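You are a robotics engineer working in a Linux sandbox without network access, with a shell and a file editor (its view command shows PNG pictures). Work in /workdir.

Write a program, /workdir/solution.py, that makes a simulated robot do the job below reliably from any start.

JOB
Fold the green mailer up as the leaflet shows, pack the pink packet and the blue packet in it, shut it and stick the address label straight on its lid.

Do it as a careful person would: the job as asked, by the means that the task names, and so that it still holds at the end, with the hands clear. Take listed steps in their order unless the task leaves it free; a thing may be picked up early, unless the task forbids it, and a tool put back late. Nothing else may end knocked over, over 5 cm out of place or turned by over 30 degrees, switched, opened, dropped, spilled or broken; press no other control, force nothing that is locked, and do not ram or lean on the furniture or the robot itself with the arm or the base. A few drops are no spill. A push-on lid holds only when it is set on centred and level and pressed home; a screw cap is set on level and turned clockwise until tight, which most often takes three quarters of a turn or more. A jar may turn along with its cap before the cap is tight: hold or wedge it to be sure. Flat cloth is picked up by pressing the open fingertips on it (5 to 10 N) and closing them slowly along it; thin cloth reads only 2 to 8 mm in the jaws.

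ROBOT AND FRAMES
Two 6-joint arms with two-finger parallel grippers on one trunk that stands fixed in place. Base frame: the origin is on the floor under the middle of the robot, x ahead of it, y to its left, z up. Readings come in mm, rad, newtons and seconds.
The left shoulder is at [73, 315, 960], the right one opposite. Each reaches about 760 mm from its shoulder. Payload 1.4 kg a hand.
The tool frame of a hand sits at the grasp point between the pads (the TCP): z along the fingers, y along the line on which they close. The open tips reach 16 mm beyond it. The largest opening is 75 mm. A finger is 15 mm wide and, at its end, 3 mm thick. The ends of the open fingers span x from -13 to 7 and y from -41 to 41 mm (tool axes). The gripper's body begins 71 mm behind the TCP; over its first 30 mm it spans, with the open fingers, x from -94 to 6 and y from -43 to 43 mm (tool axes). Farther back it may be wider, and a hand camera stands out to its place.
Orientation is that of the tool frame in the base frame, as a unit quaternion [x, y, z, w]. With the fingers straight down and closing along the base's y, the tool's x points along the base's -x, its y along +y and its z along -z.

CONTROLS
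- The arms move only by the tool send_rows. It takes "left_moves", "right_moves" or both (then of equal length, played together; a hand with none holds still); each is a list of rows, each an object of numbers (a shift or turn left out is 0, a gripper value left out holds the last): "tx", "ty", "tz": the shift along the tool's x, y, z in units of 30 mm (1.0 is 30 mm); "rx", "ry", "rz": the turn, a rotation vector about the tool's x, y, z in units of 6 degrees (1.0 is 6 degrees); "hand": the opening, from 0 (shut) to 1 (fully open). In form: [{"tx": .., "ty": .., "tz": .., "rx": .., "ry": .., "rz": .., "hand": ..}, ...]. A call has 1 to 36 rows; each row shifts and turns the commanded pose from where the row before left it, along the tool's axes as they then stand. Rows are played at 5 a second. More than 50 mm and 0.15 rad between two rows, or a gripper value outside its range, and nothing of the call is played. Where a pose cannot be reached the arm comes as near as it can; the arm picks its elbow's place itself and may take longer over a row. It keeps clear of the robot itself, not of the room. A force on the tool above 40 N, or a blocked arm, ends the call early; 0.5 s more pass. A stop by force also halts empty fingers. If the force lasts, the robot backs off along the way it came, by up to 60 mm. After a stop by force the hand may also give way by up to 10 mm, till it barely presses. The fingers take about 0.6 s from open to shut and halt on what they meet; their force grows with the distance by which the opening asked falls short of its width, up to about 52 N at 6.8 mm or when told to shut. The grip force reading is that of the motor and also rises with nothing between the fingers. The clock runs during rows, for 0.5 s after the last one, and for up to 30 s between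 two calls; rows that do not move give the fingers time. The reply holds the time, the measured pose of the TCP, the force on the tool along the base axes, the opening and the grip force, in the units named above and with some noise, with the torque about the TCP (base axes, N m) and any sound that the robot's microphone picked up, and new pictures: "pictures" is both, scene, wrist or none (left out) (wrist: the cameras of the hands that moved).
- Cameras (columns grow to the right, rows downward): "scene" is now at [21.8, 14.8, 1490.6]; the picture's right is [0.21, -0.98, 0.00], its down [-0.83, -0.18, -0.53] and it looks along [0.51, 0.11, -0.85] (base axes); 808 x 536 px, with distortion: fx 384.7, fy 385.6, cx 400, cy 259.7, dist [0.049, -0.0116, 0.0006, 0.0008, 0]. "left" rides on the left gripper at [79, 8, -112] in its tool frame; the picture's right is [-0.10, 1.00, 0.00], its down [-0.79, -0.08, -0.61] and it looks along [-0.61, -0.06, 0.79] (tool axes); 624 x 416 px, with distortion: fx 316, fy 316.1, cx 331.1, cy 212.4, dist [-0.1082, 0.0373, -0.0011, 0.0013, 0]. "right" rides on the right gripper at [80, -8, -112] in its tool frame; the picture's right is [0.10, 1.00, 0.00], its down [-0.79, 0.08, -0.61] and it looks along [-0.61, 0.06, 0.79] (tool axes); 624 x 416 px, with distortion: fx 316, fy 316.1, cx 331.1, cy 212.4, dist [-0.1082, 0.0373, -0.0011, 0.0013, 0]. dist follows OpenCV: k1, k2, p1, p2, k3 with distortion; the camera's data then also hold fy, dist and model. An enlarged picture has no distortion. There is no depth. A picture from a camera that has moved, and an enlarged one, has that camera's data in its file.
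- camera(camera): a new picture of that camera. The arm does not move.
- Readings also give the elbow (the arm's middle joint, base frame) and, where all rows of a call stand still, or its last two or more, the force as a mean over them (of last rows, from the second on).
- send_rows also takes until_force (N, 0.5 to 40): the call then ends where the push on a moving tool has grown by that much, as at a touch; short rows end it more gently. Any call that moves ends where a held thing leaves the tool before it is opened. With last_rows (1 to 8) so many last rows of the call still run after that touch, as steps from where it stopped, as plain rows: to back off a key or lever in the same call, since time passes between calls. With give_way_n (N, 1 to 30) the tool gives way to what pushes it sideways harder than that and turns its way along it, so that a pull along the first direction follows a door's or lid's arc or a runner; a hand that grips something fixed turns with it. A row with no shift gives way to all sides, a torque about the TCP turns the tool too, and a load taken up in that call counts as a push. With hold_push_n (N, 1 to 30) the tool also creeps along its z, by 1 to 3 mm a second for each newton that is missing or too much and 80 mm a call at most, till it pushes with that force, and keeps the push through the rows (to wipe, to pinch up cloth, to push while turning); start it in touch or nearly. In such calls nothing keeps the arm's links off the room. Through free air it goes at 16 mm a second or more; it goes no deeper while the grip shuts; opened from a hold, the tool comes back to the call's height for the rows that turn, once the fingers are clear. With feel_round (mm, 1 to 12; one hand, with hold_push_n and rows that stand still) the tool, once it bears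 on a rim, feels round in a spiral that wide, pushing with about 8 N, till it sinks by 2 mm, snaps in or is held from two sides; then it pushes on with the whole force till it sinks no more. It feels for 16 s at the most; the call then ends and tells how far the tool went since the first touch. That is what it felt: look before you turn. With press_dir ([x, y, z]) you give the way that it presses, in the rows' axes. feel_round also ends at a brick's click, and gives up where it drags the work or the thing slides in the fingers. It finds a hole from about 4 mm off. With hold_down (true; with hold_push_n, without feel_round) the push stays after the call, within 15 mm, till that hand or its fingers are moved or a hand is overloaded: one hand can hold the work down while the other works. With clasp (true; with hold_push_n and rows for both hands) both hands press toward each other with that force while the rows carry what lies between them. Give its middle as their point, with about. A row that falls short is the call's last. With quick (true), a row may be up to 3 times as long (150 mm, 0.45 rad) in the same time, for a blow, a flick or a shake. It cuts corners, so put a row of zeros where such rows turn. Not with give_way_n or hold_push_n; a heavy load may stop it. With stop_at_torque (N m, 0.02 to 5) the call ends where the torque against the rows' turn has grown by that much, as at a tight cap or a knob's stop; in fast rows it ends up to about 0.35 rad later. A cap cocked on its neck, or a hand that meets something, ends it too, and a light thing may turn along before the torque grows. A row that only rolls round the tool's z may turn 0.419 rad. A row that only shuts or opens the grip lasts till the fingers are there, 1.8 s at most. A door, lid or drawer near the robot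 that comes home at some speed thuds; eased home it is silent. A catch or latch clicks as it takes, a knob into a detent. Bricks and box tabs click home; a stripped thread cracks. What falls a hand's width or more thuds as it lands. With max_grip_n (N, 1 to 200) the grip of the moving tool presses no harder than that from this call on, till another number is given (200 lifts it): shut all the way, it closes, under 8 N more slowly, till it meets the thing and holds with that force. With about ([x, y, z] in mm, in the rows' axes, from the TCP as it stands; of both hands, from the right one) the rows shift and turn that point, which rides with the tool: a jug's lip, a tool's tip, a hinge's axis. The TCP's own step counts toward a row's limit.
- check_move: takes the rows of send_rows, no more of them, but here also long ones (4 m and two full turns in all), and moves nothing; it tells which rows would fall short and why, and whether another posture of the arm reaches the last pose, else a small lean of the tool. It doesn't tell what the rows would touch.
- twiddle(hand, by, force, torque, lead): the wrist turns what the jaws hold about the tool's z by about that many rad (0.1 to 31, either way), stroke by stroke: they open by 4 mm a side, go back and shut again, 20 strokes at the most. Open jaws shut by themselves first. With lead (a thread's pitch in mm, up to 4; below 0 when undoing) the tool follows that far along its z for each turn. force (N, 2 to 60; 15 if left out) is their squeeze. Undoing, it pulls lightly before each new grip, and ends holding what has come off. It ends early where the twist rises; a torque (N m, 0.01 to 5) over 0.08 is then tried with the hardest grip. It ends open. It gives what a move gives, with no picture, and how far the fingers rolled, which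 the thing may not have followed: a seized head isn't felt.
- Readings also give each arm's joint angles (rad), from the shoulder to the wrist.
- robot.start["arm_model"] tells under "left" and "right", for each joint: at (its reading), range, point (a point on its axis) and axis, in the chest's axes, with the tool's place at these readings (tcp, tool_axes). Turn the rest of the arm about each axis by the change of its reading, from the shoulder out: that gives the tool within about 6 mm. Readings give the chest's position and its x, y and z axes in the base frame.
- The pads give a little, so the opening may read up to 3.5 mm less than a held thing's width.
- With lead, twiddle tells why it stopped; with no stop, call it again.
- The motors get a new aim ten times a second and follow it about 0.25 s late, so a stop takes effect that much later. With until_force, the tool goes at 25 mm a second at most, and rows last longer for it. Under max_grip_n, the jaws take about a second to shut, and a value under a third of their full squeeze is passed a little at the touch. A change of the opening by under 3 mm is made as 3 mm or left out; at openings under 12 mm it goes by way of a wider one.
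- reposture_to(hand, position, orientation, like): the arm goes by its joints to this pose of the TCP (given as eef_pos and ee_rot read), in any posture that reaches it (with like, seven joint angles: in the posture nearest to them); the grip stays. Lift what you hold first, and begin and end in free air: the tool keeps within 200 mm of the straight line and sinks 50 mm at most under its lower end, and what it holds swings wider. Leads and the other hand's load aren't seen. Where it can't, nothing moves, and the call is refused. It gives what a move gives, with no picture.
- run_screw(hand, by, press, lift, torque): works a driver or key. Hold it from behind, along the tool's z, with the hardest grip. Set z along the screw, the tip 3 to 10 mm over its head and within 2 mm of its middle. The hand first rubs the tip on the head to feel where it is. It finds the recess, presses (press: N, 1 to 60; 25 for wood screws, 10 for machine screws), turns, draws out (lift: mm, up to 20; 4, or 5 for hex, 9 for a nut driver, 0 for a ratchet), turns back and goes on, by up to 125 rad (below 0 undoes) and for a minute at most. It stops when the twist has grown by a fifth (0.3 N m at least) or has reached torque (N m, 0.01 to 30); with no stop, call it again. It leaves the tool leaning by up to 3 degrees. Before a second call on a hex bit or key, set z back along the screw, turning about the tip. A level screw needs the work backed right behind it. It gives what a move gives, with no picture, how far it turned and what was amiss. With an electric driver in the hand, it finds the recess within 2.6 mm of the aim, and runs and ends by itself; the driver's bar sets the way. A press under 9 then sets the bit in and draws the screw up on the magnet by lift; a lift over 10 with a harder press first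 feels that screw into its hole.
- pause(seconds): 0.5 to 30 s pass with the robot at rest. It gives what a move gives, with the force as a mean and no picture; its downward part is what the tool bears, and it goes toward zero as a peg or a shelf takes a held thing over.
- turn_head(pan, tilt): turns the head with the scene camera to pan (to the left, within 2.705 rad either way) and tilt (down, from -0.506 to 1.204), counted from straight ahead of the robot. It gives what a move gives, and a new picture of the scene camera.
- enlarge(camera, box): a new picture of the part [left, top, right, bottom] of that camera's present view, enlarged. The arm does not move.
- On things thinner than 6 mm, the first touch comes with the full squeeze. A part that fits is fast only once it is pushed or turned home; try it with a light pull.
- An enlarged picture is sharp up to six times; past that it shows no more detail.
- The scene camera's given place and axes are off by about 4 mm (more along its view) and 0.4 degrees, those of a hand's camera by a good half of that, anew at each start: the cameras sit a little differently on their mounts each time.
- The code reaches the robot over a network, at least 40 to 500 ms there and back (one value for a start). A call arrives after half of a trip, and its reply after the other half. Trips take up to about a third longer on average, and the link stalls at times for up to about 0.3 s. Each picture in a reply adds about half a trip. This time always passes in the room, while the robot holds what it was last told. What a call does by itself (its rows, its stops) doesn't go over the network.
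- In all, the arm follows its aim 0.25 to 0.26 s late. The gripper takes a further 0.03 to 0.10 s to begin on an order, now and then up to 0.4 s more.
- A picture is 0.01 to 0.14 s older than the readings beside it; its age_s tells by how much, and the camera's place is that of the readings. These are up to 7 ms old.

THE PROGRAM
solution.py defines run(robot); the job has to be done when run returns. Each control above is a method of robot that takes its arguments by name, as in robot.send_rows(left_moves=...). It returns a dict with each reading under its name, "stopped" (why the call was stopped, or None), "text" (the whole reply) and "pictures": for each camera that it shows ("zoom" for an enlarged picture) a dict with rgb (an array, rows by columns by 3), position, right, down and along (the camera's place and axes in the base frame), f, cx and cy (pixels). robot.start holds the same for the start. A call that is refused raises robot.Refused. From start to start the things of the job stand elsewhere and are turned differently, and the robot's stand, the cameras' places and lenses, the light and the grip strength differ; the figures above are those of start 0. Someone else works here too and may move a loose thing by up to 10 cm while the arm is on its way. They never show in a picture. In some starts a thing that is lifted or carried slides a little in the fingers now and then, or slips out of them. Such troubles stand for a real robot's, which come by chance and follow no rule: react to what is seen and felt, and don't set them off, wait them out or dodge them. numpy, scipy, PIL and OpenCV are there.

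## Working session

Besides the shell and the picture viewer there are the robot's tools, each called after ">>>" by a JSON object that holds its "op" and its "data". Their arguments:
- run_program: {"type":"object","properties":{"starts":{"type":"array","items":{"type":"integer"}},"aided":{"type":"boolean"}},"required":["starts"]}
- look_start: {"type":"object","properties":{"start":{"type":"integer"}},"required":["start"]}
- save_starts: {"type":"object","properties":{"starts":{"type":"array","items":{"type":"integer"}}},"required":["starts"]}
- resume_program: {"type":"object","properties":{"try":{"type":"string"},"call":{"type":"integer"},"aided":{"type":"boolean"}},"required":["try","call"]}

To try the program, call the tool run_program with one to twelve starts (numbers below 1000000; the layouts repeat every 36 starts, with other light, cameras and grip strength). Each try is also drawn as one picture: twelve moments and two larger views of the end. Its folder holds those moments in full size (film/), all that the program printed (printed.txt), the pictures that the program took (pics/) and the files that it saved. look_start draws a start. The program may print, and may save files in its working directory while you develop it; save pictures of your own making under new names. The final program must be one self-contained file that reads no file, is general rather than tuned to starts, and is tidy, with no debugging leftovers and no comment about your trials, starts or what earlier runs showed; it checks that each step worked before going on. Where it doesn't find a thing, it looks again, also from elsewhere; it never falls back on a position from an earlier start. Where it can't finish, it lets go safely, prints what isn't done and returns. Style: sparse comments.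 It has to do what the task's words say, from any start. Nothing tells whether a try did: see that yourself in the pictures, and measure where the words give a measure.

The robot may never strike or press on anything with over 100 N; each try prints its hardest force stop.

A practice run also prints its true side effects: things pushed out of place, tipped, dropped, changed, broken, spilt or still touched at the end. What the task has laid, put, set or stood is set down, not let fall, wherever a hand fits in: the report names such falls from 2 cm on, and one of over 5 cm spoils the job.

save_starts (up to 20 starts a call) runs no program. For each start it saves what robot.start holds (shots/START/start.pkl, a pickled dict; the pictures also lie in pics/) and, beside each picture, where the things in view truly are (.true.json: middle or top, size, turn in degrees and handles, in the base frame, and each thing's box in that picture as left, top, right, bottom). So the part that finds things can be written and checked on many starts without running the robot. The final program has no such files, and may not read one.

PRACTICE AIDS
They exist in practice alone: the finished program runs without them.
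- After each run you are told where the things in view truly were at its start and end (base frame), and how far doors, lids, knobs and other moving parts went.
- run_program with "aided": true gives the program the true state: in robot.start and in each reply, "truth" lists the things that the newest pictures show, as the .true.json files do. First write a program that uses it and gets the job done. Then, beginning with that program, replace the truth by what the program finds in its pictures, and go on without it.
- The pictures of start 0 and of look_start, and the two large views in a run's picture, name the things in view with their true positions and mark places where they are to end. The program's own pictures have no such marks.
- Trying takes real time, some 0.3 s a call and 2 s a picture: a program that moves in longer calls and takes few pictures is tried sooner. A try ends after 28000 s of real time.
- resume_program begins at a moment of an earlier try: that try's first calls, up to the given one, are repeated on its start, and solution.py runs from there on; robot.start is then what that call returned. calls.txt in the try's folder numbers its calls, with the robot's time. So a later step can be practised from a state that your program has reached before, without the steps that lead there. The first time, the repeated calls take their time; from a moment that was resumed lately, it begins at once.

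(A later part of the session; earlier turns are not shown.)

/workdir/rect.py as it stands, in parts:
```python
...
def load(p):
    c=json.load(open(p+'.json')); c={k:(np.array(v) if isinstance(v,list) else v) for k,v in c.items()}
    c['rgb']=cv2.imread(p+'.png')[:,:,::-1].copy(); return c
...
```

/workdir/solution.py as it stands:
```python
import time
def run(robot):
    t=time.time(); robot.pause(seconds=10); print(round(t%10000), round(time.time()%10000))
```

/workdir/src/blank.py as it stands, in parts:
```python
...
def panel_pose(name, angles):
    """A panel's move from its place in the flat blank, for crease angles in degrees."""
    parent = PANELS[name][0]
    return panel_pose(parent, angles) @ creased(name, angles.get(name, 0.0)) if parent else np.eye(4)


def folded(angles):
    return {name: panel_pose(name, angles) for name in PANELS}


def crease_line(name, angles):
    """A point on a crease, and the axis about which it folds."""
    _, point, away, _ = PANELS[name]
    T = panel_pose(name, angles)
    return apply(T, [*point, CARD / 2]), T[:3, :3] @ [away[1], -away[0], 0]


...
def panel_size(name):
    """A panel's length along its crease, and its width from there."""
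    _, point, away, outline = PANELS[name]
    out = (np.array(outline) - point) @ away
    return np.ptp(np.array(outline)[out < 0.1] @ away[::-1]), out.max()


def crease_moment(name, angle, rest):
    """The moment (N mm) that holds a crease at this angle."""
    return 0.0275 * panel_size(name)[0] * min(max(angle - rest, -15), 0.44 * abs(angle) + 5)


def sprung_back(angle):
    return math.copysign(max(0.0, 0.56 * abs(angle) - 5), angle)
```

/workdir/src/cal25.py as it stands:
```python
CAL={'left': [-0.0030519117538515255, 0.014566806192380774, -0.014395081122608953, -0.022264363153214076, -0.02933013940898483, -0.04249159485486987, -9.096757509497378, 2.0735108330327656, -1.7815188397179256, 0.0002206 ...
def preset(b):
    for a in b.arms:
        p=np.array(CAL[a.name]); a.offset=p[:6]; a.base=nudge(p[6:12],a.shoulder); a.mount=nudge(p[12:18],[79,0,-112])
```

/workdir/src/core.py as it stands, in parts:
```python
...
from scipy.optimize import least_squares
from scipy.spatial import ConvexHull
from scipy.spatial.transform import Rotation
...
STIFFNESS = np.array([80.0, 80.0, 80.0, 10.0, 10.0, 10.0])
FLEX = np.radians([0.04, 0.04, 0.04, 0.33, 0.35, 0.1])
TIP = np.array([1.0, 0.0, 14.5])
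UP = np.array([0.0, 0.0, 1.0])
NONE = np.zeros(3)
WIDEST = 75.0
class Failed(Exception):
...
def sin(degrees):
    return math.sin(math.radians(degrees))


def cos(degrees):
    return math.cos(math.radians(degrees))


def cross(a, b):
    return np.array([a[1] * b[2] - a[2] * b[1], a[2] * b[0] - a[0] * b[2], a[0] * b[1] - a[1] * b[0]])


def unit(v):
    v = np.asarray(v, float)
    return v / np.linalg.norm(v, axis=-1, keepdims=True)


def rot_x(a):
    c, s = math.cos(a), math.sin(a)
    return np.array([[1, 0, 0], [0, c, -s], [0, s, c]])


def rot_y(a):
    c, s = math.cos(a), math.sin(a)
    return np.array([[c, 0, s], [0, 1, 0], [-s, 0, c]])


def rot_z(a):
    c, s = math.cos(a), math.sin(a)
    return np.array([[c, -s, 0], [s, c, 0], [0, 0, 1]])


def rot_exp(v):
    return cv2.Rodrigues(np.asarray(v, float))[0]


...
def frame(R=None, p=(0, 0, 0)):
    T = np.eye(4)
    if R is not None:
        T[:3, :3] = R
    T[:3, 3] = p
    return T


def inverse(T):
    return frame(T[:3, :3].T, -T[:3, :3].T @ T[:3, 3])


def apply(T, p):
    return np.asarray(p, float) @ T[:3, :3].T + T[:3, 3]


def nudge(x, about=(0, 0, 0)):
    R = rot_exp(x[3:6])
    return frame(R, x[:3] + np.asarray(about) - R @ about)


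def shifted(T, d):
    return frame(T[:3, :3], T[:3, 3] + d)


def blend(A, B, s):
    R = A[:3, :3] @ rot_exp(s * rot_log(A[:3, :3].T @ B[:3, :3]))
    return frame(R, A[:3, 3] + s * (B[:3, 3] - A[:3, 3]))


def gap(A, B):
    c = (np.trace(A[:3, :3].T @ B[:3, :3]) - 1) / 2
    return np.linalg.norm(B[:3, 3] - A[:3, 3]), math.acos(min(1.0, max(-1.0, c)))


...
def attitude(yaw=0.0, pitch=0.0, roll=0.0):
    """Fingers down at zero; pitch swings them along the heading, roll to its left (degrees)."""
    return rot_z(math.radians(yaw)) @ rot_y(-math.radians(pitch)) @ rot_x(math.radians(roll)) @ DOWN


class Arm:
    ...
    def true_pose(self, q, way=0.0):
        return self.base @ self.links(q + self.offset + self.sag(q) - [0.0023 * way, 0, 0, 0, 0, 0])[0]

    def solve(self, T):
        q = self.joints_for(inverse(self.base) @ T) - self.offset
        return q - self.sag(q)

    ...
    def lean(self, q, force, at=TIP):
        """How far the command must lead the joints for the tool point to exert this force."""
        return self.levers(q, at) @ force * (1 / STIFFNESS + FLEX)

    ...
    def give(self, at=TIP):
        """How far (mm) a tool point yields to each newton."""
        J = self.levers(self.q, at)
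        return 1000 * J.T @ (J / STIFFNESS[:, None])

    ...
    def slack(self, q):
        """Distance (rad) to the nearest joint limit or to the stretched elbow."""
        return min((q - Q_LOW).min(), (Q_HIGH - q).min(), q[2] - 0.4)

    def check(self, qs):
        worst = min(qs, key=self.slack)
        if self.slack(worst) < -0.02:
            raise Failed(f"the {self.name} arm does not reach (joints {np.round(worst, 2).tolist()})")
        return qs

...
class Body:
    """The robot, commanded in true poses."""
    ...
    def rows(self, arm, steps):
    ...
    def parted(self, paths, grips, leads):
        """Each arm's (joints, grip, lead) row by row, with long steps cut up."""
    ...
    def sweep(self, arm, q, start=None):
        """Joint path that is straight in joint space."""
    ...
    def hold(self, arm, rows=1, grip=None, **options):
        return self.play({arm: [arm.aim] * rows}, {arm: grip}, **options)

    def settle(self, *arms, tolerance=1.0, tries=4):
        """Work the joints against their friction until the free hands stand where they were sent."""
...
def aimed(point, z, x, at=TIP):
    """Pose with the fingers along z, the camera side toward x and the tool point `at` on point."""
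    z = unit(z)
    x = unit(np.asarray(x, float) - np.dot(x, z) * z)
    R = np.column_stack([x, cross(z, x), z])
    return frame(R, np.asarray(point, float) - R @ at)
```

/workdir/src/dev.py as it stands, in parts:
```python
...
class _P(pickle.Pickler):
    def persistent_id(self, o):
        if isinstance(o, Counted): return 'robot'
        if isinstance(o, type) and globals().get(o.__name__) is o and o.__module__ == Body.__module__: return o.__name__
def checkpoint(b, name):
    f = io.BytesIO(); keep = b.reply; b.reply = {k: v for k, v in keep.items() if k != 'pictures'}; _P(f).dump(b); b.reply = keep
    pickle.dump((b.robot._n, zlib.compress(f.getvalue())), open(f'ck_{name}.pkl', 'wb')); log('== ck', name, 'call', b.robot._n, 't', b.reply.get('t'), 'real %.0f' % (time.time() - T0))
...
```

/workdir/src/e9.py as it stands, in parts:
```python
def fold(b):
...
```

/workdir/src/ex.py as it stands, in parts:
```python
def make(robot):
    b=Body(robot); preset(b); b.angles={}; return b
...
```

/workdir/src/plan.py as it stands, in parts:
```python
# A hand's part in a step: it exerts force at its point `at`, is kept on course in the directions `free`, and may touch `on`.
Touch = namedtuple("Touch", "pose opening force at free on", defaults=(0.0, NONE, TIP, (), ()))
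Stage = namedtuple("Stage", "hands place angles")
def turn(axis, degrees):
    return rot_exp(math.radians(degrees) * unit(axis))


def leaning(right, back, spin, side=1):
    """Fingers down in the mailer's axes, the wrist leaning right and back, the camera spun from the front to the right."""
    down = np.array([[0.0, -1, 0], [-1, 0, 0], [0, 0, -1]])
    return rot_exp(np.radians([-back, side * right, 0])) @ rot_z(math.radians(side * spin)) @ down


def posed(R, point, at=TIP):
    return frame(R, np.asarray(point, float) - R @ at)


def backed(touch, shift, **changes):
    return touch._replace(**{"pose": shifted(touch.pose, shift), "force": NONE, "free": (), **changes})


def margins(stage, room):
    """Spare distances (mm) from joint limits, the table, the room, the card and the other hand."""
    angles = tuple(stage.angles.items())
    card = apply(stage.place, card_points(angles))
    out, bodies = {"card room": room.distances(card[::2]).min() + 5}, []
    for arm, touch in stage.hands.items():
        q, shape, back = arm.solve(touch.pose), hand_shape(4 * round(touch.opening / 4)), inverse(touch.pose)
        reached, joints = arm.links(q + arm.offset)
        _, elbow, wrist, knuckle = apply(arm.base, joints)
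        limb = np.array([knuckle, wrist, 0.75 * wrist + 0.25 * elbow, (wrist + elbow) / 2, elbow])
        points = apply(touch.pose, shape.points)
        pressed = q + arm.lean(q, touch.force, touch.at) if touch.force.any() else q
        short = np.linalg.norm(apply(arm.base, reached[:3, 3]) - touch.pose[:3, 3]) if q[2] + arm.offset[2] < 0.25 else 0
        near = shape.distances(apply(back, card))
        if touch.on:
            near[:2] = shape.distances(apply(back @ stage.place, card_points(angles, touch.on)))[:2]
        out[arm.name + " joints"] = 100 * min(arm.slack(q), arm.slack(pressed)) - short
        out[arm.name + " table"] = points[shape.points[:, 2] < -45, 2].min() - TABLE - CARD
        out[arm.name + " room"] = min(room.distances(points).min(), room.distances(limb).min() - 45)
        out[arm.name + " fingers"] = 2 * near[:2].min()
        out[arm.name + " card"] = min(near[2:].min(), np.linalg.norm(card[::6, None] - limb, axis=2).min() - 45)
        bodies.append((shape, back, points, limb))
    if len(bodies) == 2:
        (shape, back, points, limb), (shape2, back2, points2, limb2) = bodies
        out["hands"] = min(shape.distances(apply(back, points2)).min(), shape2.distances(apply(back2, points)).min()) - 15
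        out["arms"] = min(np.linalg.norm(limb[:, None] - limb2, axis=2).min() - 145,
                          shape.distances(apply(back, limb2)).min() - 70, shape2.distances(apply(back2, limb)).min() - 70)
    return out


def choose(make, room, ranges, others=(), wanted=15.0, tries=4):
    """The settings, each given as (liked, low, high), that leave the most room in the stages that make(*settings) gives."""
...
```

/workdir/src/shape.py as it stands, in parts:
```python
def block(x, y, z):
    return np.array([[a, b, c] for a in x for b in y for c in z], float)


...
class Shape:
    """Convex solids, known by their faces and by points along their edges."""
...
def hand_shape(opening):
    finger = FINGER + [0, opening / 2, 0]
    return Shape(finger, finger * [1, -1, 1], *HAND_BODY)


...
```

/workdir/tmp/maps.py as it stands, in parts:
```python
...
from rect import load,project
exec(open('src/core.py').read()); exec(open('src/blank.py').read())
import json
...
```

```bash
cd /workdir && python3 - <<'E'
s=open('src/plan.py').read()
s=s.replace('''# A hand's part in a step: it exerts force at its point `at`, is kept on course in the directions `free`, and may touch `on`.
Touch = namedtuple("Touch", "pose opening force at free on", defaults=(0.0, NONE, TIP, (), ()))''','''# A hand's part in a step: it exerts force at its point `at` and may touch the panels `on`.
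# It is kept on course along the first `free` of its axes and follows the card along the others.
Touch = namedtuple("Touch", "pose opening force at on axes free", defaults=(0.0, NONE, TIP, (), np.eye(3), 0))''')
s=s.replace("return rot_exp(np.radians([-back, side * right, 0])) @ rot_z(math.radians(side * spin)) @ down","return rot_y(math.radians(side * right)) @ rot_x(-math.radians(back)) @ rot_z(math.radians(side * spin)) @ down")
s=s.replace('"free": ()','"free": 0')
open('src/plan.py','w').write(s)
s=open('src/core.py').read()
s=s.replace("from scipy.spatial import ConvexHull","from scipy.sparse.csgraph import dijkstra\nfrom scipy.spatial import ConvexHull")
open('src/core.py','w').write(s)
E
cat > src/mover.py <<'E'
class Mover(Body):
    """Moves the hands among the things on the table."""

    def __init__(self, robot):
        super().__init__(robot)
        self.place, self.angles, self.things = np.eye(4), {}, {}
        self.furnish()

    def furnish(self):
        self.room = Shape(*TRUNK, *self.things.values(), pitch=500)

    def hand(self, side):
        return self.right if side > 0 else self.left

    def stage(self, hands, angles=None, place=None):
        return Stage(hands, self.place if place is None else place, {**self.angles, **(angles or {})})

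    def plan(self, what, make, ranges, others=()):
        settings, least = choose(make, self.room, ranges, others)
        if least < -2:
            raise Failed(f"there is no room to {what}")
        return settings

    def resting(self, arm):
        return Touch(posed(attitude(-15 * arm.side, 20), [330, 330 * arm.side, 1000]))

    def route(self, arm, touch, wanted=15.0):
        """Joint positions by which the arm gets to the pose, as clear of everything as may be."""
        other = self.hand(arm.side)
        opening = max(touch.opening, arm.grip * WIDEST)

        def spare(q):
            hands = {arm: Touch(arm.true_pose(q), opening), other: Touch(other.goal, other.grip * WIDEST)}
            return np.array([m for name, m in margins(self.stage(hands), self.room).items() if "joints" not in name])

        ends = [arm.goal, touch.pose]
        poses = [shifted(T, d) for T in ends for k in (50, 120, 200) for d in (k * UP, -k * T[:3, 2], k * unit([-0.3, arm.side, 1]))]
        poses += [shifted(blend(*ends, 0.5), [x, y * arm.side, z]) for x, y, z in ((0, 0, 120), (0, 120, 80), (-80, 60, 160))]
        nodes = [arm.aim, arm.solve(touch.pose)] + [q for q in map(arm.solve, poses + [self.resting(arm).pose]) if arm.slack(q) > 0.03]
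        needed = np.minimum(wanted, np.minimum(spare(nodes[0]), spare(nodes[1])) - 2)
        cost = np.linalg.norm((np.array(nodes)[:, None] - nodes) * [2, 2, 2, 1, 1, 1], axis=2) + 0.05
        tried = set()
        while True:
            before, way = dijkstra(cost, indices=0, return_predecessors=True)[1], [1]
            while way[0]:
                way.insert(0, before[way[0]])
            new = [leg for leg in zip(way, way[1:]) if leg not in tried]
            if not new:
                return [nodes[i] for i in way]
            for i, j in new:
                along = np.linspace(nodes[i], nodes[j], int(cost[i, j] / 0.09) + 3)
                cost[i, j] = cost[j, i] = cost[i, j] + max(0, max((needed - spare(q)).max() for q in along))
                tried |= {(i, j), (j, i)}

    def travel(self, arm, touch):
        way = self.route(arm, touch)
        path = [q for start, end in zip(way, way[1:]) for q in self.sweep(arm, end, start)]
        if not self.play({arm: arm.check(path)}, {arm: touch.opening / WIDEST}, {arm: np.zeros((len(path), 6))}):
            raise Failed(f"the {arm.name} arm was stopped on its way")

    def glide(self, *steps, step=15.0, rows=1, **options):
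        """Take the hands through these touches in straight lines, with their forces and openings."""
        arms = list(steps[0])
        paths, grips, leads = ({arm: [] for arm in arms} for _ in range(3))
        last = {arm: (arm.goal, arm.grip, arm.lead) for arm in arms}
        for hands in steps:
            sizes = [gap(last[arm][0], hands[arm].pose) for arm in arms]
            n = max(rows, *(math.ceil(max(d / step, a / 0.1)) for d, a in sizes))
            for arm in arms:
                touch, (T, grip, lead) = hands[arm], last[arm]
                last[arm] = touch.pose, touch.opening / WIDEST, arm.lean(arm.solve(touch.pose), touch.force, touch.at)
                for s in np.arange(1, n + 1) / n:
                    paths[arm] += arm.check([arm.solve(blend(T, touch.pose, s))])
                    grips[arm].append(min(1.0, max(0.0, grip + s * (last[arm][1] - grip))))
                    leads[arm].append(lead + s * (last[arm][2] - lead))
        if not self.play(paths, grips, leads, **options):
            raise Failed("a hand was stopped")

    def guide(self, steps, limit=5.0, give=5.0, tolerance=4.0):
        """Take the hands through these touches, pressing harder or less as they lag or run ahead."""
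        slip = {arm: np.zeros(3) for arm in steps[0]}
        extra = {arm: np.zeros(3) for arm in steps[0]}
        for hands in steps:
            last = hands is steps[-1]
            for attempt in range(6 if last else 3):
                self.glide({arm: t._replace(pose=shifted(t.pose, slip[arm] @ t.axes), force=t.force + extra[arm] @ t.axes)
                            for arm, t in hands.items()}, rows=1 if attempt else 2)
                lags = []
                for arm, t in hands.items():
                    miss, free = t.axes @ (apply(t.pose, t.at) - apply(arm.pose, t.at)), t.axes[:t.free]
                    lag = miss[:t.free] + slip[arm][:t.free]
                    slip[arm][t.free:] = np.clip(-miss[t.free:], -give, give)
                    more = 0.8 * np.linalg.solve(free @ arm.give(t.at) @ free.T + np.eye(t.free), lag) + 0.04 * lag
                    extra[arm][:t.free] = np.clip(extra[arm][:t.free] + more, -limit, limit)
                    lags.append(np.linalg.norm(lag))
                    self.trace(arm, t, miss, extra[arm])
                if max(lags) < (2.0 if last else tolerance):
                    break
            if max(lags) > 15:
                raise Failed("the card does not follow the hand")

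    def approach(self, arm, touch, away):
        """Bring the hand to the touch from that far away, without its force."""
        self.travel(arm, backed(touch, away))
        self.glide({arm: backed(touch, 4 * unit(away) if touch.force.any() else NONE)})
        self.settle(arm, tries=2)

    def press(self, arm, touch):
        self.approach(arm, touch, 45 * UP)
        self.glide({arm: touch}, rows=4)

    def leave(self, arm, away, opening=None):
        touch = Touch(arm.goal, arm.grip * WIDEST)
        steps = [touch, touch] if arm.lead.any() else []
        if opening is not None:
            touch = touch._replace(opening=opening)
            steps += [touch] * 3
        self.glide(*[{arm: t} for t in steps + [backed(touch, away)]], step=20)
E
cat > src/fold.py <<'E'
def gripping(u, v, heading):
    """Fingers flat on both faces of the unfolded blank, their tips at (u, v)."""
    return aimed([u, v, CARD / 2], [cos(heading), sin(heading), 0], [sin(heading), -cos(heading), 0])


def tipped(point, axis, degrees):
    return nudge(np.r_[NONE, math.radians(degrees) * unit(axis)], np.array(point, float))


class Folder(Mover):
    def nudging(self, angles, panel, creases, along, depth, R, opening=0.0, finger=0, free=1, on=()):
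        """A fingertip on a panel's outer face, `depth` in from its edge, holding the creases at these angles."""
        angles = {**self.angles, **angles}
        _, crease, away, _ = PANELS[panel]
        T = panel_pose(panel, angles)
        out, normal = T[:3, :2] @ away, T[:3, 2]
        edge = apply(T, [*(crease + np.multiply(away, panel_size(panel)[1]) + along * np.abs(away[::-1])), 0])
        flanks = np.concatenate([(FINGER[4:8] * [1, s, 1] - TIP) @ R.T for s in ([finger] if finger else [1, -1])])
        ride = np.clip(np.arctan2(flanks @ normal, flanks @ out).max(), 0, 1.2) if R[:, 2] @ out < 0 else 0
        corner = 5.5 * abs(R[:, 0] @ normal) + (1.2 if finger else 2.5) * abs(R[:, 1] @ normal)
        tip = edge - depth * (math.cos(ride) * out + math.sin(ride) * normal) - corner * normal
        contact = edge if ride else tip
        lines = [crease_line(name, angles) for name in creases]
        levers = np.array([cross(axis, contact - point) for point, axis in lines])
        moments = [crease_moment(name, angles.get(name, 0), self.angles.get(name, 0)) for name in creases]
        force = np.linalg.solve(levers.T @ levers + 60 * np.eye(3), levers.T @ moments)
        at, turned = TIP + [0, finger * (opening / 2 + 1.2), 0], self.place[:3, :3]
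        axes = np.array([normal, out, cross(normal, out)]) @ turned.T
        return Touch(self.place @ posed(R, tip, at), opening, turned @ force, at, (panel, *on), axes, free)

    def pin_base(self, side):
        arm = self.hand(side)

        def touch(u, right, back, spin):
            return Touch(self.place @ posed(leaning(right, back, spin, side), [side * u, 0, CARD + 2]), force=-20 * UP, on=("base",))

        held = touch(*self.plan("hold the base", lambda *s: [self.stage({arm: touch(*s)})],
                                [(15, -10, 40), (30, 15, 50), (0, -40, 30), (90, -20, 130)]))
        self.press(arm, held)
        return {arm: held}

    def raise_back(self):
        left, right = self.arms
        hung = {"front": self.angles["front"] - 12, "back": -5, "lid": -3}

        def both(place, angles, u, slant, v, skew, loaded=False):
            angles = {**self.angles, **angles}
            front = place @ panel_pose("front", angles) @ gripping(u, -82, 90 + slant)
            lid = place @ panel_pose("lid", angles) @ gripping(-60, v, -skew)
            near, far = (apply(place, crease_line(name, angles)[0] + [u / 2 - 30, 0, 0]) for name in ("front", "lid"))
            wall = (place @ panel_pose("back", angles))[:3, [2, 1, 0]].T
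            chord = unit(near - far)
            moment = crease_moment("back", angles["back"], self.angles.get("back", 0)) + 20 * cos(angles["back"])
            force = chord * moment / (63 * max(0.4, chord @ wall[0])) - wall[1] if loaded else NONE
            return self.stage({
                left: Touch(lid, 0, force, apply(inverse(lid), far), ("lid", ("wing", -1)), wall, 1),
                right: Touch(front, 0, -force * [1, 1, 0] - loaded * UP, apply(inverse(front), near), ("front", ("front ear", 1)),
                             place[:3, [1, 0, 2]].T, 1)}, angles, place)

        def taking(tilt, lift, pull, *grips):
            return both(self.place @ shifted(tipped([0, -59, 0], [1, 0, 0], tilt), [0, -pull, lift]), hung, *grips)

        def bending(angle, *grips):
            return both(self.place, {"back": angle, "lid": np.interp(angle, [60, 142], [0, -45])}, *grips, loaded=True)

        def stages(tilt, lift, pull, *grips):
            take = taking(tilt, lift, pull, *grips)
            wide = take.hands[left]._replace(opening=WIDEST)
            return [take._replace(hands={**take.hands, left: t}) for t in (wide, backed(wide, -80 * wide.pose[:3, 2]))] + [
                bending(angle, *grips) for angle in (50, 95, 142)]

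        tilt, lift, pull, *grips = self.plan("raise the back wall", stages, [
            (30, 10, 65), (10, 0, 100), (0, -40, 100), (10, -30, 50), (25, -10, 45), (175, 160, 205), (15, -10, 35)])
        flat = both(self.place, {}, *grips).hands[right]
        self.approach(right, flat._replace(opening=40), -60 * flat.pose[:3, 2])
        self.hold(right, 1, 0)
        take = taking(tilt, lift, pull, *grips)
        self.glide({right: take.hands[right]._replace(force=0.6 * UP)})
        self.settle(right, tries=1)
        table, rests = self.place, self.angles
        self.place, self.angles = take.place, take.angles
        self.snap("lifted")
        self.approach(left, take.hands[left]._replace(opening=WIDEST), -90 * take.hands[left].pose[:3, 2])
        self.snap("round", "left")
        self.hold(left, 1, 0)
        self.place, self.angles = table, rests
        self.glide(bending(50, *grips).hands)
        self.snap("down")
        self.guide([bending(angle, *grips).hands for angle in (62, 76, 90, 104, 118, 130, 142)])
        self.snap("bent")
        self.robot.pause(seconds=20)
        self.angles.update({"back": 80, "lid": -22})
        rest = both(self.place, {}, *grips).hands
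        self.glide(*[bending(angle, *grips).hands for angle in (125, 105)], rest)
        self.leave(left, -95 * rest[left].pose[:3, 2], 50)
        self.leave(right, -60 * rest[right].pose[:3, 2], 30)

    def fold_ear(self, wall, side, holder):
        arm, ear, way = self.hand(side), (wall + " ear", side), 1 if wall == "back" else -1

        def touch(angle, right, back, spin, swing):
            R = turn(UP, -side * way * swing * (1 - angle / 135)) @ leaning(right, back, spin, side)
            return self.nudging({ear: angle}, ear, [ear], way * 86, 17, R)

        settings = self.plan("fold an ear", lambda *s: [self.stage({arm: touch(a, *s), **holder}, {ear: a}) for a in (0, 70, 135)],
                             [(50, 25, 70), (0, -35, 35), (90, -100, 130), (0, -30, 30)], [(50, 0, 0, 0)])
        first = touch(0, *settings)
        self.approach(arm, backed(first, -10 * first.axes[0]), 40 * first.axes[1])
        self.guide([{arm: touch(angle, *settings)} for angle in (15, 35, 55, 75, 92, 108, 122, 135)], limit=3)
        self.snap("ear", arm.name)
        self.angles[ear] = sprung_back(135)
        last = touch(50, *settings)
        self.glide(*[{arm: touch(angle, *settings)} for angle in (115, 95, 75)], {arm: backed(last, NONE)},
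                   {arm: backed(last, -30 * last.pose[:3, 2])})

    def fold_ears(self, side):
        self.travel(self.hand(side), self.resting(self.hand(side)))
        holder = self.pin_base(-side)
        self.look()
        for wall in ("back", "front"):
            self.fold_ear(wall, side, holder)
        self.leave(self.hand(-side), 70 * UP)

    def rock(self):
        """Bend both side flaps up by rocking the box on the table."""
        arm = self.right

        def rocked(angle, u, slant):
            side = 1 if angle > 0 else -1
            place = self.place @ tipped([side * 88.5, 0, CARD / 2], [0, 1, 0], angle)
            pose = place @ panel_pose("front", self.angles) @ gripping(u, -82, 90 + slant)
            edge = apply(inverse(pose) @ self.place, [side * 125, -30, 0])
            touch = Touch(pose, 0, -UP * abs(angle) / 18, edge, ("front",))
            return self.stage({arm: touch}, {("outer", side): abs(angle)}, place)

        settings = self.plan("rock the box", lambda *s: [rocked(a, *s) for a in (-55, 0, 55)], [(20, -35, 35), (0, -25, 25)])
        level = rocked(0, *settings).hands[arm]
        self.travel(self.left, self.resting(self.left))
        self.approach(arm, level._replace(opening=30), -60 * level.pose[:3, 2])
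        self.hold(arm, 1, 0)
        for side in (1, -1):
            self.glide(*[rocked(side * angle, *settings).hands for angle in (11, 22, 33, 44, 55, 55)])
            self.snap("rocked")
            self.glide(*[rocked(side * angle, *settings).hands for angle in (44, 33, 22, 11, 0)])
            self.angles["outer", side] = sprung_back(55)
        self.leave(arm, -60 * level.pose[:3, 2], 30)

    def roll_side(self, side):
        arm = self.hand(side)
        outer, top, inner = (("outer", side), ("top", side), ("inner", side))
        self.travel(arm, self.resting(arm))
        holder = self.pin_base(-side)
        self.look()
        course = [(self.angles[outer], 0, 55, 0), (42, 4, 55, 0), (55, 9, 55, 0), (67, 18, 52, 20), (78, 28, 45, 50), (86, 38, 36, 70),
                  (90, 48, 28, 70), (90, 58, 20, 64), (90, 68, 12, 54), (90, 77, 4, 44)]

        def rolled(wall, fold, lean, opening, v, back):
            angles = {outer: wall, top: fold, inner: fold}
            touch = self.nudging(angles, inner, [outer, top, inner], v, 24, leaning(lean, back, 0, side), opening, side,
                                 1 if fold < 15 else 2, (top, outer))
            return self.stage({arm: touch, **holder}, angles)

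        settings = self.plan("roll a side wall", lambda *s: [rolled(*course[i], *s) for i in (0, 4, 6, 9)], [(-5, -25, 10), (-25, -45, -10)])
        steps = [{arm: rolled(*state, *settings).hands[arm]} for state in course]
        first = steps[0][arm]
        self.approach(arm, backed(first, -8 * first.axes[0]), 45 * side * self.place[:3, 0])
        self.snap("under", arm.name)
        self.guide(steps[1:])
        self.snap("rolled", arm.name)
        v, back = settings
        squeeze = Touch(self.place @ posed(leaning(0, back, 0, side), [side * 85.2, v, 28]))
        self.glide({arm: squeeze}, rows=6)
        self.angles.update({outer: 90, top: 90, inner: 90, ("front ear", side): 90, ("back ear", side): 90})
        self.snap("squeezed", arm.name)
        self.leave(arm, 60 * UP, 25)
        self.leave(self.hand(-side), 70 * UP)
E
cat > src/dev2.py <<'E'
import pickle, base64, sys, io, zlib, time
np.set_printoptions(precision=1, suppress=True, linewidth=170)
LOG=None; DRY=False; T0=time.time(); NSNAP=[0]
def log(*a):
    global LOG
    LOG = LOG or open('log.txt', 'w'); print(*a, file=LOG, flush=True)
NAMES={'front wall':'front','back wall':'back','lid':'lid','tuck flap':'tuck'}
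for _w,_s in(('right',1),('left',-1)):
    for _a,_b in(('front ear',)*2,('back ear',)*2,('lid wing','wing'),('outer wall','outer'),('wall top','top'),('inner wall','inner')): NAMES[f'{_w} {_a}']=(_b,_s)
def short(k): return k if isinstance(k,str) else 'LR'[k[1]>0]+''.join(w[0] for w in k[0].split())
def true_angles(r): return {NAMES[t['name'][13:]]:t['now'] for t in r.get('truth',[]) if 'now' in t and t['name'][13:] in NAMES}
def told(r):
    o=[f"{t['name'][:5]} {[round(c) for c in t['centre']]} {t['yaw']:.0f} tilt {t.get('tilt')}" for t in r.get('truth',[]) if t['name']=='green mailer']
    return ' '.join(o+['%s=%.0f'%(short(k),v) for k,v in sorted(true_angles(r).items(),key=lambda kv:short(kv[0])) if abs(v)>1.5])
def snap(b,tag,cam='scene'):
    if cam=='scene':
        c=b.cam; p=apply(b.place,[0,20,50])-c['position']; x,y=[c[k]+c['f']*(p@c[d])/(p@c['along']) for k,d in(('cx','right'),('cy','down'))]
        r=b.robot.enlarge(camera=cam,box=[int(x-150),int(y-110),int(x+150),int(y+90)]); cam='zoom'
    else: r=b.robot.camera(camera=cam)
    cv2.imwrite(f's{NSNAP[0]:03d}_{tag}.png',r['pictures'][cam]['rgb'][:,:,::-1]); NSNAP[0]+=1
    log('*',tag,'t',b.reply.get('t'),told(r),'open',[a.opening for a in b.arms]); return r
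def true_look(b):
    r=snap(b,'look')
    for t in r['truth']:
        if t['name']=='green mailer': b.place=frame(rot_z(math.radians(t['yaw'])),[*t['centre'][:2],740])
    b.angles.update(true_angles(r))
def trace(b,arm,t,miss,extra): log('   ',arm.name[0],'miss',miss,'F',t.axes@t.force,'extra',extra[:t.free])
def worst(make,settings,room):
    w={}
    for i,st in enumerate(make(*settings)):
        for k,v in margins(st,room).items():
            if v<12 and v<w.get(k,(99,))[0]: w[k]=(round(v),i)
    return w
def plan(b,what,make,ranges,others=()):
    t=time.time(); s,least=choose(make,b.room,ranges,others); log('plan',what,s,worst(make,s,b.room),'%.1fs'%(time.time()-t)); b.planned(what,make(*s)); return s
Mover.snap=snap; Mover.trace=trace; Mover.plan=plan; Mover.planned=lambda *a:None
if not hasattr(Folder,'look'): Mover.look=true_look
_take=Body.take
def take(self,reply):
    odd=[l for l in reply['text'].split('\n') if not l.startswith(('t:','left_','right_','chest','head pan','taken')) and not('joints allow' in l and '[0.0, 0.0]' not in l and '[0.0, -0.0]' not in l) and 'times;' not in l]
    if odd: log('!!',reply.get('t'),' | '.join(odd)[:300])
    return _take(self,reply)
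Body.take=take
class Counted:
    def __init__(self,robot,n=0): self._r,self._n=robot,n; self.start,self.Refused=robot.start,robot.Refused
    def __getattr__(self,name):
        f=getattr(self._r,name)
        def call(**k):
            self._n+=1; return f(**k)
        return call
class _P(pickle.Pickler):
    def persistent_id(self,o):
        if isinstance(o,Counted): return 'robot'
        if isinstance(o,type) and globals().get(o.__name__) is o and o.__module__==Body.__module__: return o.__name__
def checkpoint(b,name):
    f=io.BytesIO(); keep=b.reply; b.reply={k:v for k,v in keep.items() if k!='pictures'}; _P(f).dump(b); b.reply=keep
    pickle.dump((b.robot._n,zlib.compress(f.getvalue())),open(f'ck_{name}.pkl','wb')); log('== ck',name,'call',b.robot._n,'t',b.reply.get('t'),'real %.0f'%(time.time()-T0))
def restore(robot):
    n,blob=pickle.loads(base64.b64decode(RESUME[1])); robot=Counted(robot,n)
    class U(pickle.Unpickler):
        def persistent_load(self,k): return robot if k=='robot' else globals()[k]
    return U(io.BytesIO(zlib.decompress(blob))).load()
def staged(robot,make,stages,fix=lambda b:None):
    names=list(stages)
    if RESUME: b=restore(robot); i=names.index(RESUME[2] or RESUME[0])
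    else: b=make(Counted(robot)); i=0
    fix(b)
    for k,n in enumerate(names[i:]):
        if k: checkpoint(b,n)
        if n==UNTIL: return
        try: stages[n](b)
        except Failed as e:
            if DRY: raise
            log('FAILED',e); b.snap('failed'); break
    checkpoint(b,'end')
E
cat > src/g1.py <<'E'
def fix(b):
    b.__class__=globals().get('Job',Folder)
    if hasattr(b,'things'): return
    b.place=b.B; b.angles={'front':82}
    box=lambda x,y,yaw,a,c,h:apply(frame(rot_z(math.radians(yaw)),[x,y,740]),block((-a/2,a/2),(-c/2,c/2),(0,h)))
    b.things={'pink':box(367,291,-114,82,50,18),'blue':box(596,221,99,82,50,18),'feeder':box(570,-359,-86,120,150,75),'leaflet':np.array([[x+d*100,y,740+d*300] for x in(725,800) for y in(60,560) for d in(0,1)],float)}
    b.furnish(); b.cam={k:np.array(v) for k,v in CAM25.items()}
def run(robot): staged(robot,None,{'back':lambda b:(b.leave(b.left,10*UP),b.travel(b.left,b.resting(b.left)),b.look(),b.raise_back(),b.look()),'earsL':lambda b:b.fold_ears(-1),'earsR':lambda b:b.fold_ears(1),'rock':lambda b:(b.look(),b.rock(),b.look()),'sideL':lambda b:b.roll_side(-1),'sideR':lambda b:(b.roll_side(1),b.look())},fix)
E
python3 - <<'E'
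import json
c=json.load(open('/workdir/shots/25/pics/000_scene.json')); print(c.keys())
open('/workdir/src/cal25.py','a').write('CAM25=%r\n'%{k:c[k] for k in('position','right','down','along','f','cx','cy')})
E
cat > build.py <<'E'
"""build.py part... [@RUN:checkpoint[:stage]] [-until]"""
import sys,glob,base64,pickle
parts=[a for a in sys.argv[1:] if a[0] not in '@-']; res=[a for a in sys.argv[1:] if a[0]=='@']; until=[a[1:] for a in sys.argv[1:] if a[0]=='-']
s='\n\n'.join(open(f'src/{n}.py').read() for n in parts)
if 'dev' in parts or 'dev2' in parts:
    r=None
    if res:
        run,ck,*st=res[0][1:].split(':'); run,_,start=run.partition('.'); d=glob.glob(f'runs/{int(run):03d}_start{start or "*"}')[0]; raw=open(f'{d}/ck_{ck}.pkl','rb').read()
        r=(ck,base64.b64encode(raw).decode(),st[0] if st else None); print('resume',d,'call',pickle.loads(raw)[0])
    s+=f'\nRESUME={r!r}\nUNTIL={until[0] if until else None!r}\n'
open('solution.py','w').write(s)
E
cat > dry.py <<'E'
"""dry.py [words]: runs solution.py on a kinematic stand-in; prints plans and tight spots; draws the planned stages whose title has one of the words."""
import sys,pickle,numpy as np,cv2,os
from scipy.spatial import ConvexHull
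G={'__name__':'sol'}; exec(compile(open('/workdir/solution.py').read(),'/workdir/solution.py','exec'),G); globals().update({k:v for k,v in G.items() if k!='__name__'})
SHOTS=[]
def draw(b,st,tag):
    polys=[]
    for n,T in folded(st.angles).items():
        o=np.array(PANELS[n][3],float); polys.append((apply(st.place@T,np.c_[o,np.full(len(o),1.5)]),(70,170,70)))
    sol=[(apply(t.pose,V),(200,140,90) if a.side>0 else (90,140,220)) for a,t in st.hands.items() for V in hand_shape(t.opening).solids]+[(V,(170,170,170)) for k,V in b.things.items() if k!='leaflet']
    for V,col in sol:
        h=ConvexHull(V)
        for s,e in zip(h.simplices,h.equations): polys.append((V[s],tuple(float(c*(.65+.35*e[:3]@[-.4,.3,.85])) for c in col)))
    ims=[]; u=unit(st.place[:3,0]*[1,1,0]); v=np.cross(UP,u)
    for right,up in((u,v),(u,UP),(v,UP)):
        near=np.cross(right,up); im=np.full((250,310,3),245,np.uint8); c=st.place[:3,3]+30*v+[0,0,110]
        for V,col in sorted(polys,key=lambda p:(p[0]@near).mean()):
            p=np.c_[155+(V-c)@right*.6,150-(V-c)@up*.6].round().astype(np.int32); cv2.fillPoly(im,[p],col)
            if len(V)>3: cv2.polylines(im,[p],True,(0,70,0),1)
        ims.append(im)
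    cv2.putText(ims[0],tag,(4,16),0,.5,(0,0,0)); SHOTS.append(np.vstack(ims))
def planned(b,what,stages):
    if any(w in what for w in sys.argv[1:]):
        for st in stages: draw(b,st,what)
ROWS=[0]
def play(self,paths,grips=None,leads=None,**o):
    st=self.parted(paths,grips or{},leads or{}); n=len(next(iter(st.values()))); ROWS[0]+=n*.2+.8
    for a in paths:
        for r in self.rows(a,st[a]):
            d=30*np.linalg.norm([r['tx'],r['ty'],r['tz']]); t=np.radians(6)*np.linalg.norm([r['rx'],r['ry'],r['rz']])
            if d>49 or t>.147: print('ROW TOO LONG',d,t)
        a.q=a.aim+FLEX*a.lead/(1/STIFFNESS+FLEX); a.opening=max(a.grip*75,2.2)
    return True
class Fake:
    start=pickle.load(open('/workdir/shots/25/start.pkl','rb')); Refused=Exception
    def __getattr__(s,n): return lambda **k:s.start
Body.play=play; Body.settle=lambda *a,**k:None; Mover.planned=planned
Mover.snap=Mover.trace=Mover.look=lambda *a,**k:None
G['log']=print; G['checkpoint']=lambda b,n:print('==',n,'%.0f s'%ROWS[0]); G['DRY']=True
os.chdir('/workdir/tmp')
try: G['run'](Fake())
finally:
    if SHOTS: cv2.imwrite('/workdir/tmp/a.png',np.hstack(SHOTS[:6]))
E
python3 build.py core blank shape plan mover fold dev2 cal25 g1 @40:raise_base:back && time python3 dry.py "back wall"
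```

```text
dict_keys(['position', 'right', 'down', 'along', 'f', 'cx', 'cy', 'fy', 'dist', 'model', 'age_s'])
resume runs/040_start25 call 77
plan raise the back wall [ 19.   31.4  34.8  18.9  31.9 196.3   3.8] {'left joints': (5, 1)} 1.7sTraceback (most recent call last):
  File "/workdir/dry.py", line 41, in <module>
    try: G['run'](Fake())
         ~~~~~~~~^^^^^^^^
  File "/workdir/solution.py", line 977, in run
    def run(robot): staged(robot,None,{'back':lambda b:(b.leave(b.left,10*UP),b.travel(b.left,b.resting(b.left)),b.look(),b.raise_back(),b.look()),'earsL':lambda b:b.fold_ears(-1),'earsR':lambda b:b.fold_ears(1),'rock':lambda b:(b.look(),b.rock(),b.look()),'sideL':lambda b:b.roll_side(-1),'sideR':lambda b:(b.roll_side(1),b.look())},fix)
                    ~~~~~~^^^^^^^^^^^^^^^^^^^^^^^^^^^^^^^^^^^^^^^^^^^^^^^^^^^^^^^^^^^^^^^^^^^^^^^^^^^^^^^^^^^^^^^^^^^^^^^^^^^^^^^^^^^^^^^^^^^^^^^^^^^^^^^^^^^^^^^^^^^^^^^^^^^^^^^^^^^^^^^^^^^^^^^^^^^^^^^^^^^^^^^^^^^^^^^^^^^^^^^^^^^^^^^^^^^^^^^^^^^^^^^^^^^^^^^^^^^^^^^^^^^^^^^^^^^^^^^^^^^^^^^^^^^^^^^^^^^^^^^^^^^^^^^^^^^^^^^^^^^^^^^^^^^^^^^^
  File "/workdir/solution.py", line 956, in staged
    try: stages[n](b)
         ~~~~~~~~~^^^
  File "/workdir/solution.py", line 977, in <lambda>
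    def run(robot): staged(robot,None,{'back':lambda b:(b.leave(b.left,10*UP),b.travel(b.left,b.resting(b.left)),b.look(),b.raise_back(),b.look()),'earsL':lambda b:b.fold_ears(-1),'earsR':lambda b:b.fold_ears(1),'rock':lambda b:(b.look(),b.rock(),b.look()),'sideL':lambda b:b.roll_side(-1),'sideR':lambda b:(b.roll_side(1),b.look())},fix)
                                                                                                                          ~~~~~~~~~~~~^^
  File "/workdir/solution.py", line 781, in raise_back
    flat = both(self.place, {}, *grips).hands[right]
           ~~~~^^^^^^^^^^^^^^^^^^^^^^^^
  File "/workdir/solution.py", line 760, in both
    moment = crease_moment("back", angles["back"], self.angles.get("back", 0)) + 20 * cos(angles["back"])
                                   ~~~~~~^^^^^^^^
KeyError: 'back'

real	0m2.332s
user	0m2.358s
sys	0m0.088s
```

View /workdir/tmp/a.png

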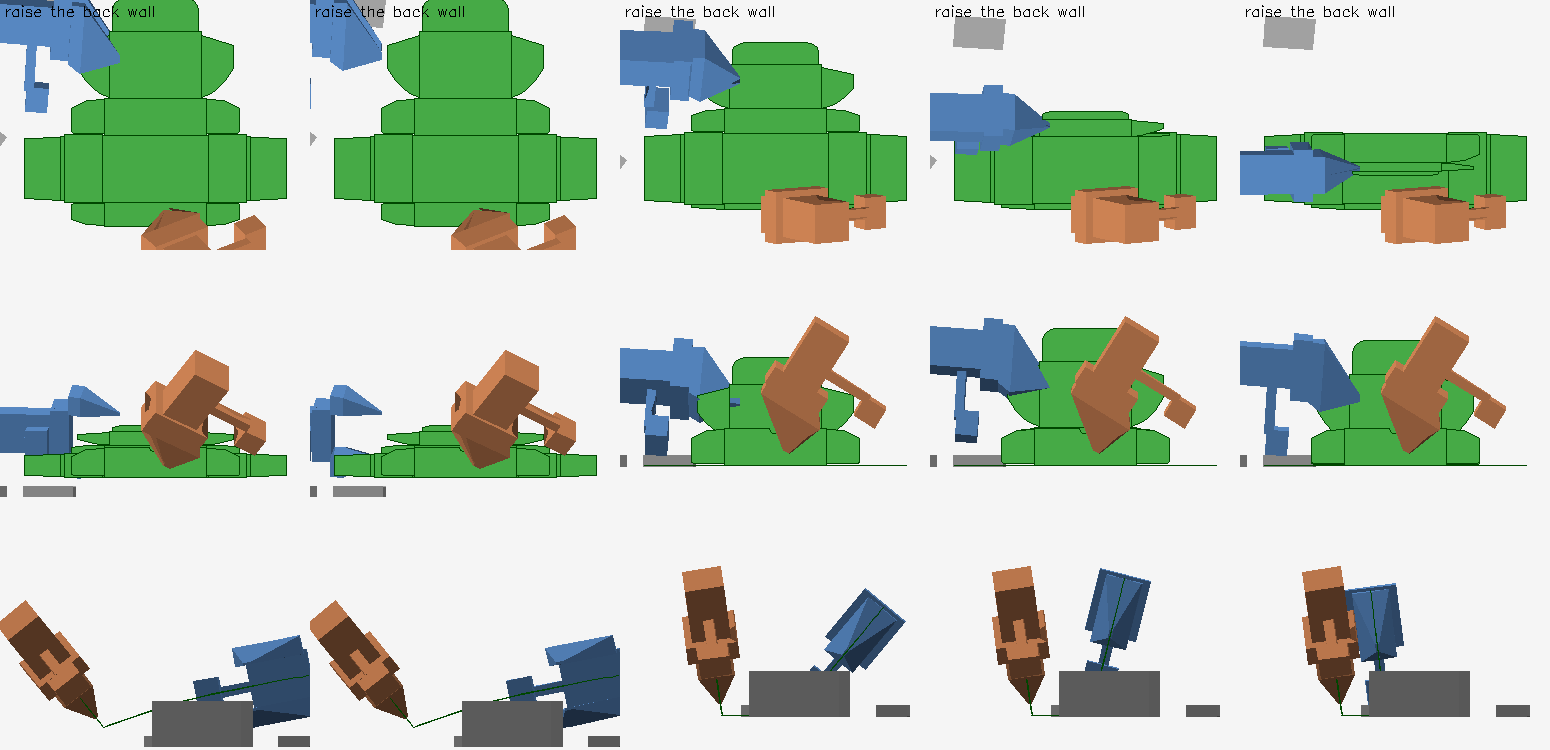

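```bash
cd /workdir && python3 - <<'E'
s=open('src/plan.py').read()
s=s.replace("100 * min(arm.slack(q), arm.slack(pressed)) - short","100 * min(arm.slack(q), arm.slack(pressed), math.sin(q[4]) - 0.17) - short")
open('src/plan.py','w').write(s)
s=open('src/mover.py').read()
s=s.replace("np.eye(4), {}, {}","np.eye(4), dict.fromkeys(PANELS, 0.0), {}")
open('src/mover.py','w').write(s)
s=open('src/fold.py').read()
s=s.replace('angles.get(name, 0), self.angles.get(name, 0)','angles[name], self.angles[name]').replace('self.angles.get("back", 0)','self.angles["back"]')
open('src/fold.py','w').write(s)
s=open('src/g1.py').read()
s=s.replace("b.angles={'front':82}","b.angles={**dict.fromkeys(PANELS,0.),'front':82}")
s=s.replace("def run(robot): staged(robot,None,{","STAGES={").replace("},fix)","}\ndef run(robot): staged(robot,None,STAGES,fix)").replace(",'ears",",\n'ears").replace(",'rock",",\n'rock").replace(",'side",",\n'side")
open('src/g1.py','w').write(s)
E
python3 build.py core blank shape plan mover fold dev2 cal25 g1 @40:raise_base:back && time python3 dry.py "ear" 2>&1 | cut -c1-200
```

```text
resume runs/040_start25 call 77
plan raise the back wall [ 16.4  36.1  60.9  38.9  40.9 194.7   2.9] {'left joints': (-7, 1), 'left table': (12, 4)} 1.4s
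== earsL 37 s
plan hold the base [15. 30.  0. 90.] {} 0.0s
plan fold an ear [ 44.  -25.   31.3   0. ] {} 0.5s
plan fold an ear [51.1 -5.6 96.7 -0. ] {'hands': (10, 2)} 0.1s
== earsR 84 s
plan hold the base [15. 30.  0. 90.] {} 0.0s
plan fold an ear [52.1 -8.  83.3 25.6] {'right table': (11, 0), 'hands': (10, 2)} 0.1s
plan fold an ear [51.6 -1.1 85.3  0.6] {'hands': (11, 2)} 0.1s
== rock 130 s
plan rock the box [ 8.6 25. ] {'right joints': (-16, 0), 'right table': (-5, 2), 'right card': (1, 2)} 0.2s
Traceback (most recent call last):
  File "/workdir/dry.py", line 41, in <module>
    try: G['run'](Fake())
         ~~~~~~~~^^^^^^^^
  File "/workdir/solution.py", line 983, in run
    def run(robot): staged(robot,None,STAGES,fix)
                    ~~~~~~^^^^^^^^^^^^^^^^^^^^^^^
  File "/workdir/solution.py", line 956, in staged
    try: stages[n](b)
         ~~~~~~~~~^^^
  File "/workdir/solution.py", line 980, in <lambda>
    'rock':lambda b:(b.look(),b.rock(),b.look()),
                              ~~~~~~^^
  File "/workdir/solution.py", line 849, in rock
    self.glide(*[rocked(side * angle, *settings).hands for angle in (11, 22, 33, 44, 55, 55)])
    ~~~~~~~~~~^^^^^^^^^^^^^^^^^^^^^^^^^^^^^^^^^^^^^^^^^^^^^^^^^^^^^^^^^^^^^^^^^^^^^^^^^^^^^^^^
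  File "/workdir/solution.py", line 660, in glide
    paths[arm] += arm.check([arm.solve(blend(T, touch.pose, s))])
                  ~~~~~~~~~^^^^^^^^^^^^^^^^^^^^^^^^^^^^^^^^^^^^^^
  File "/workdir/solution.py", line 210, in check
    raise Failed(f"the {self.name} arm does not reach (joints {np.round(worst, 2).tolist()})")
sol.Failed: the right arm does not reach (joints [1.12, 1.33, 0.38, 1.69, 1.93, -0.76])
real	0m3.903s
user	0m3.711s
sys	0m0.389s
```

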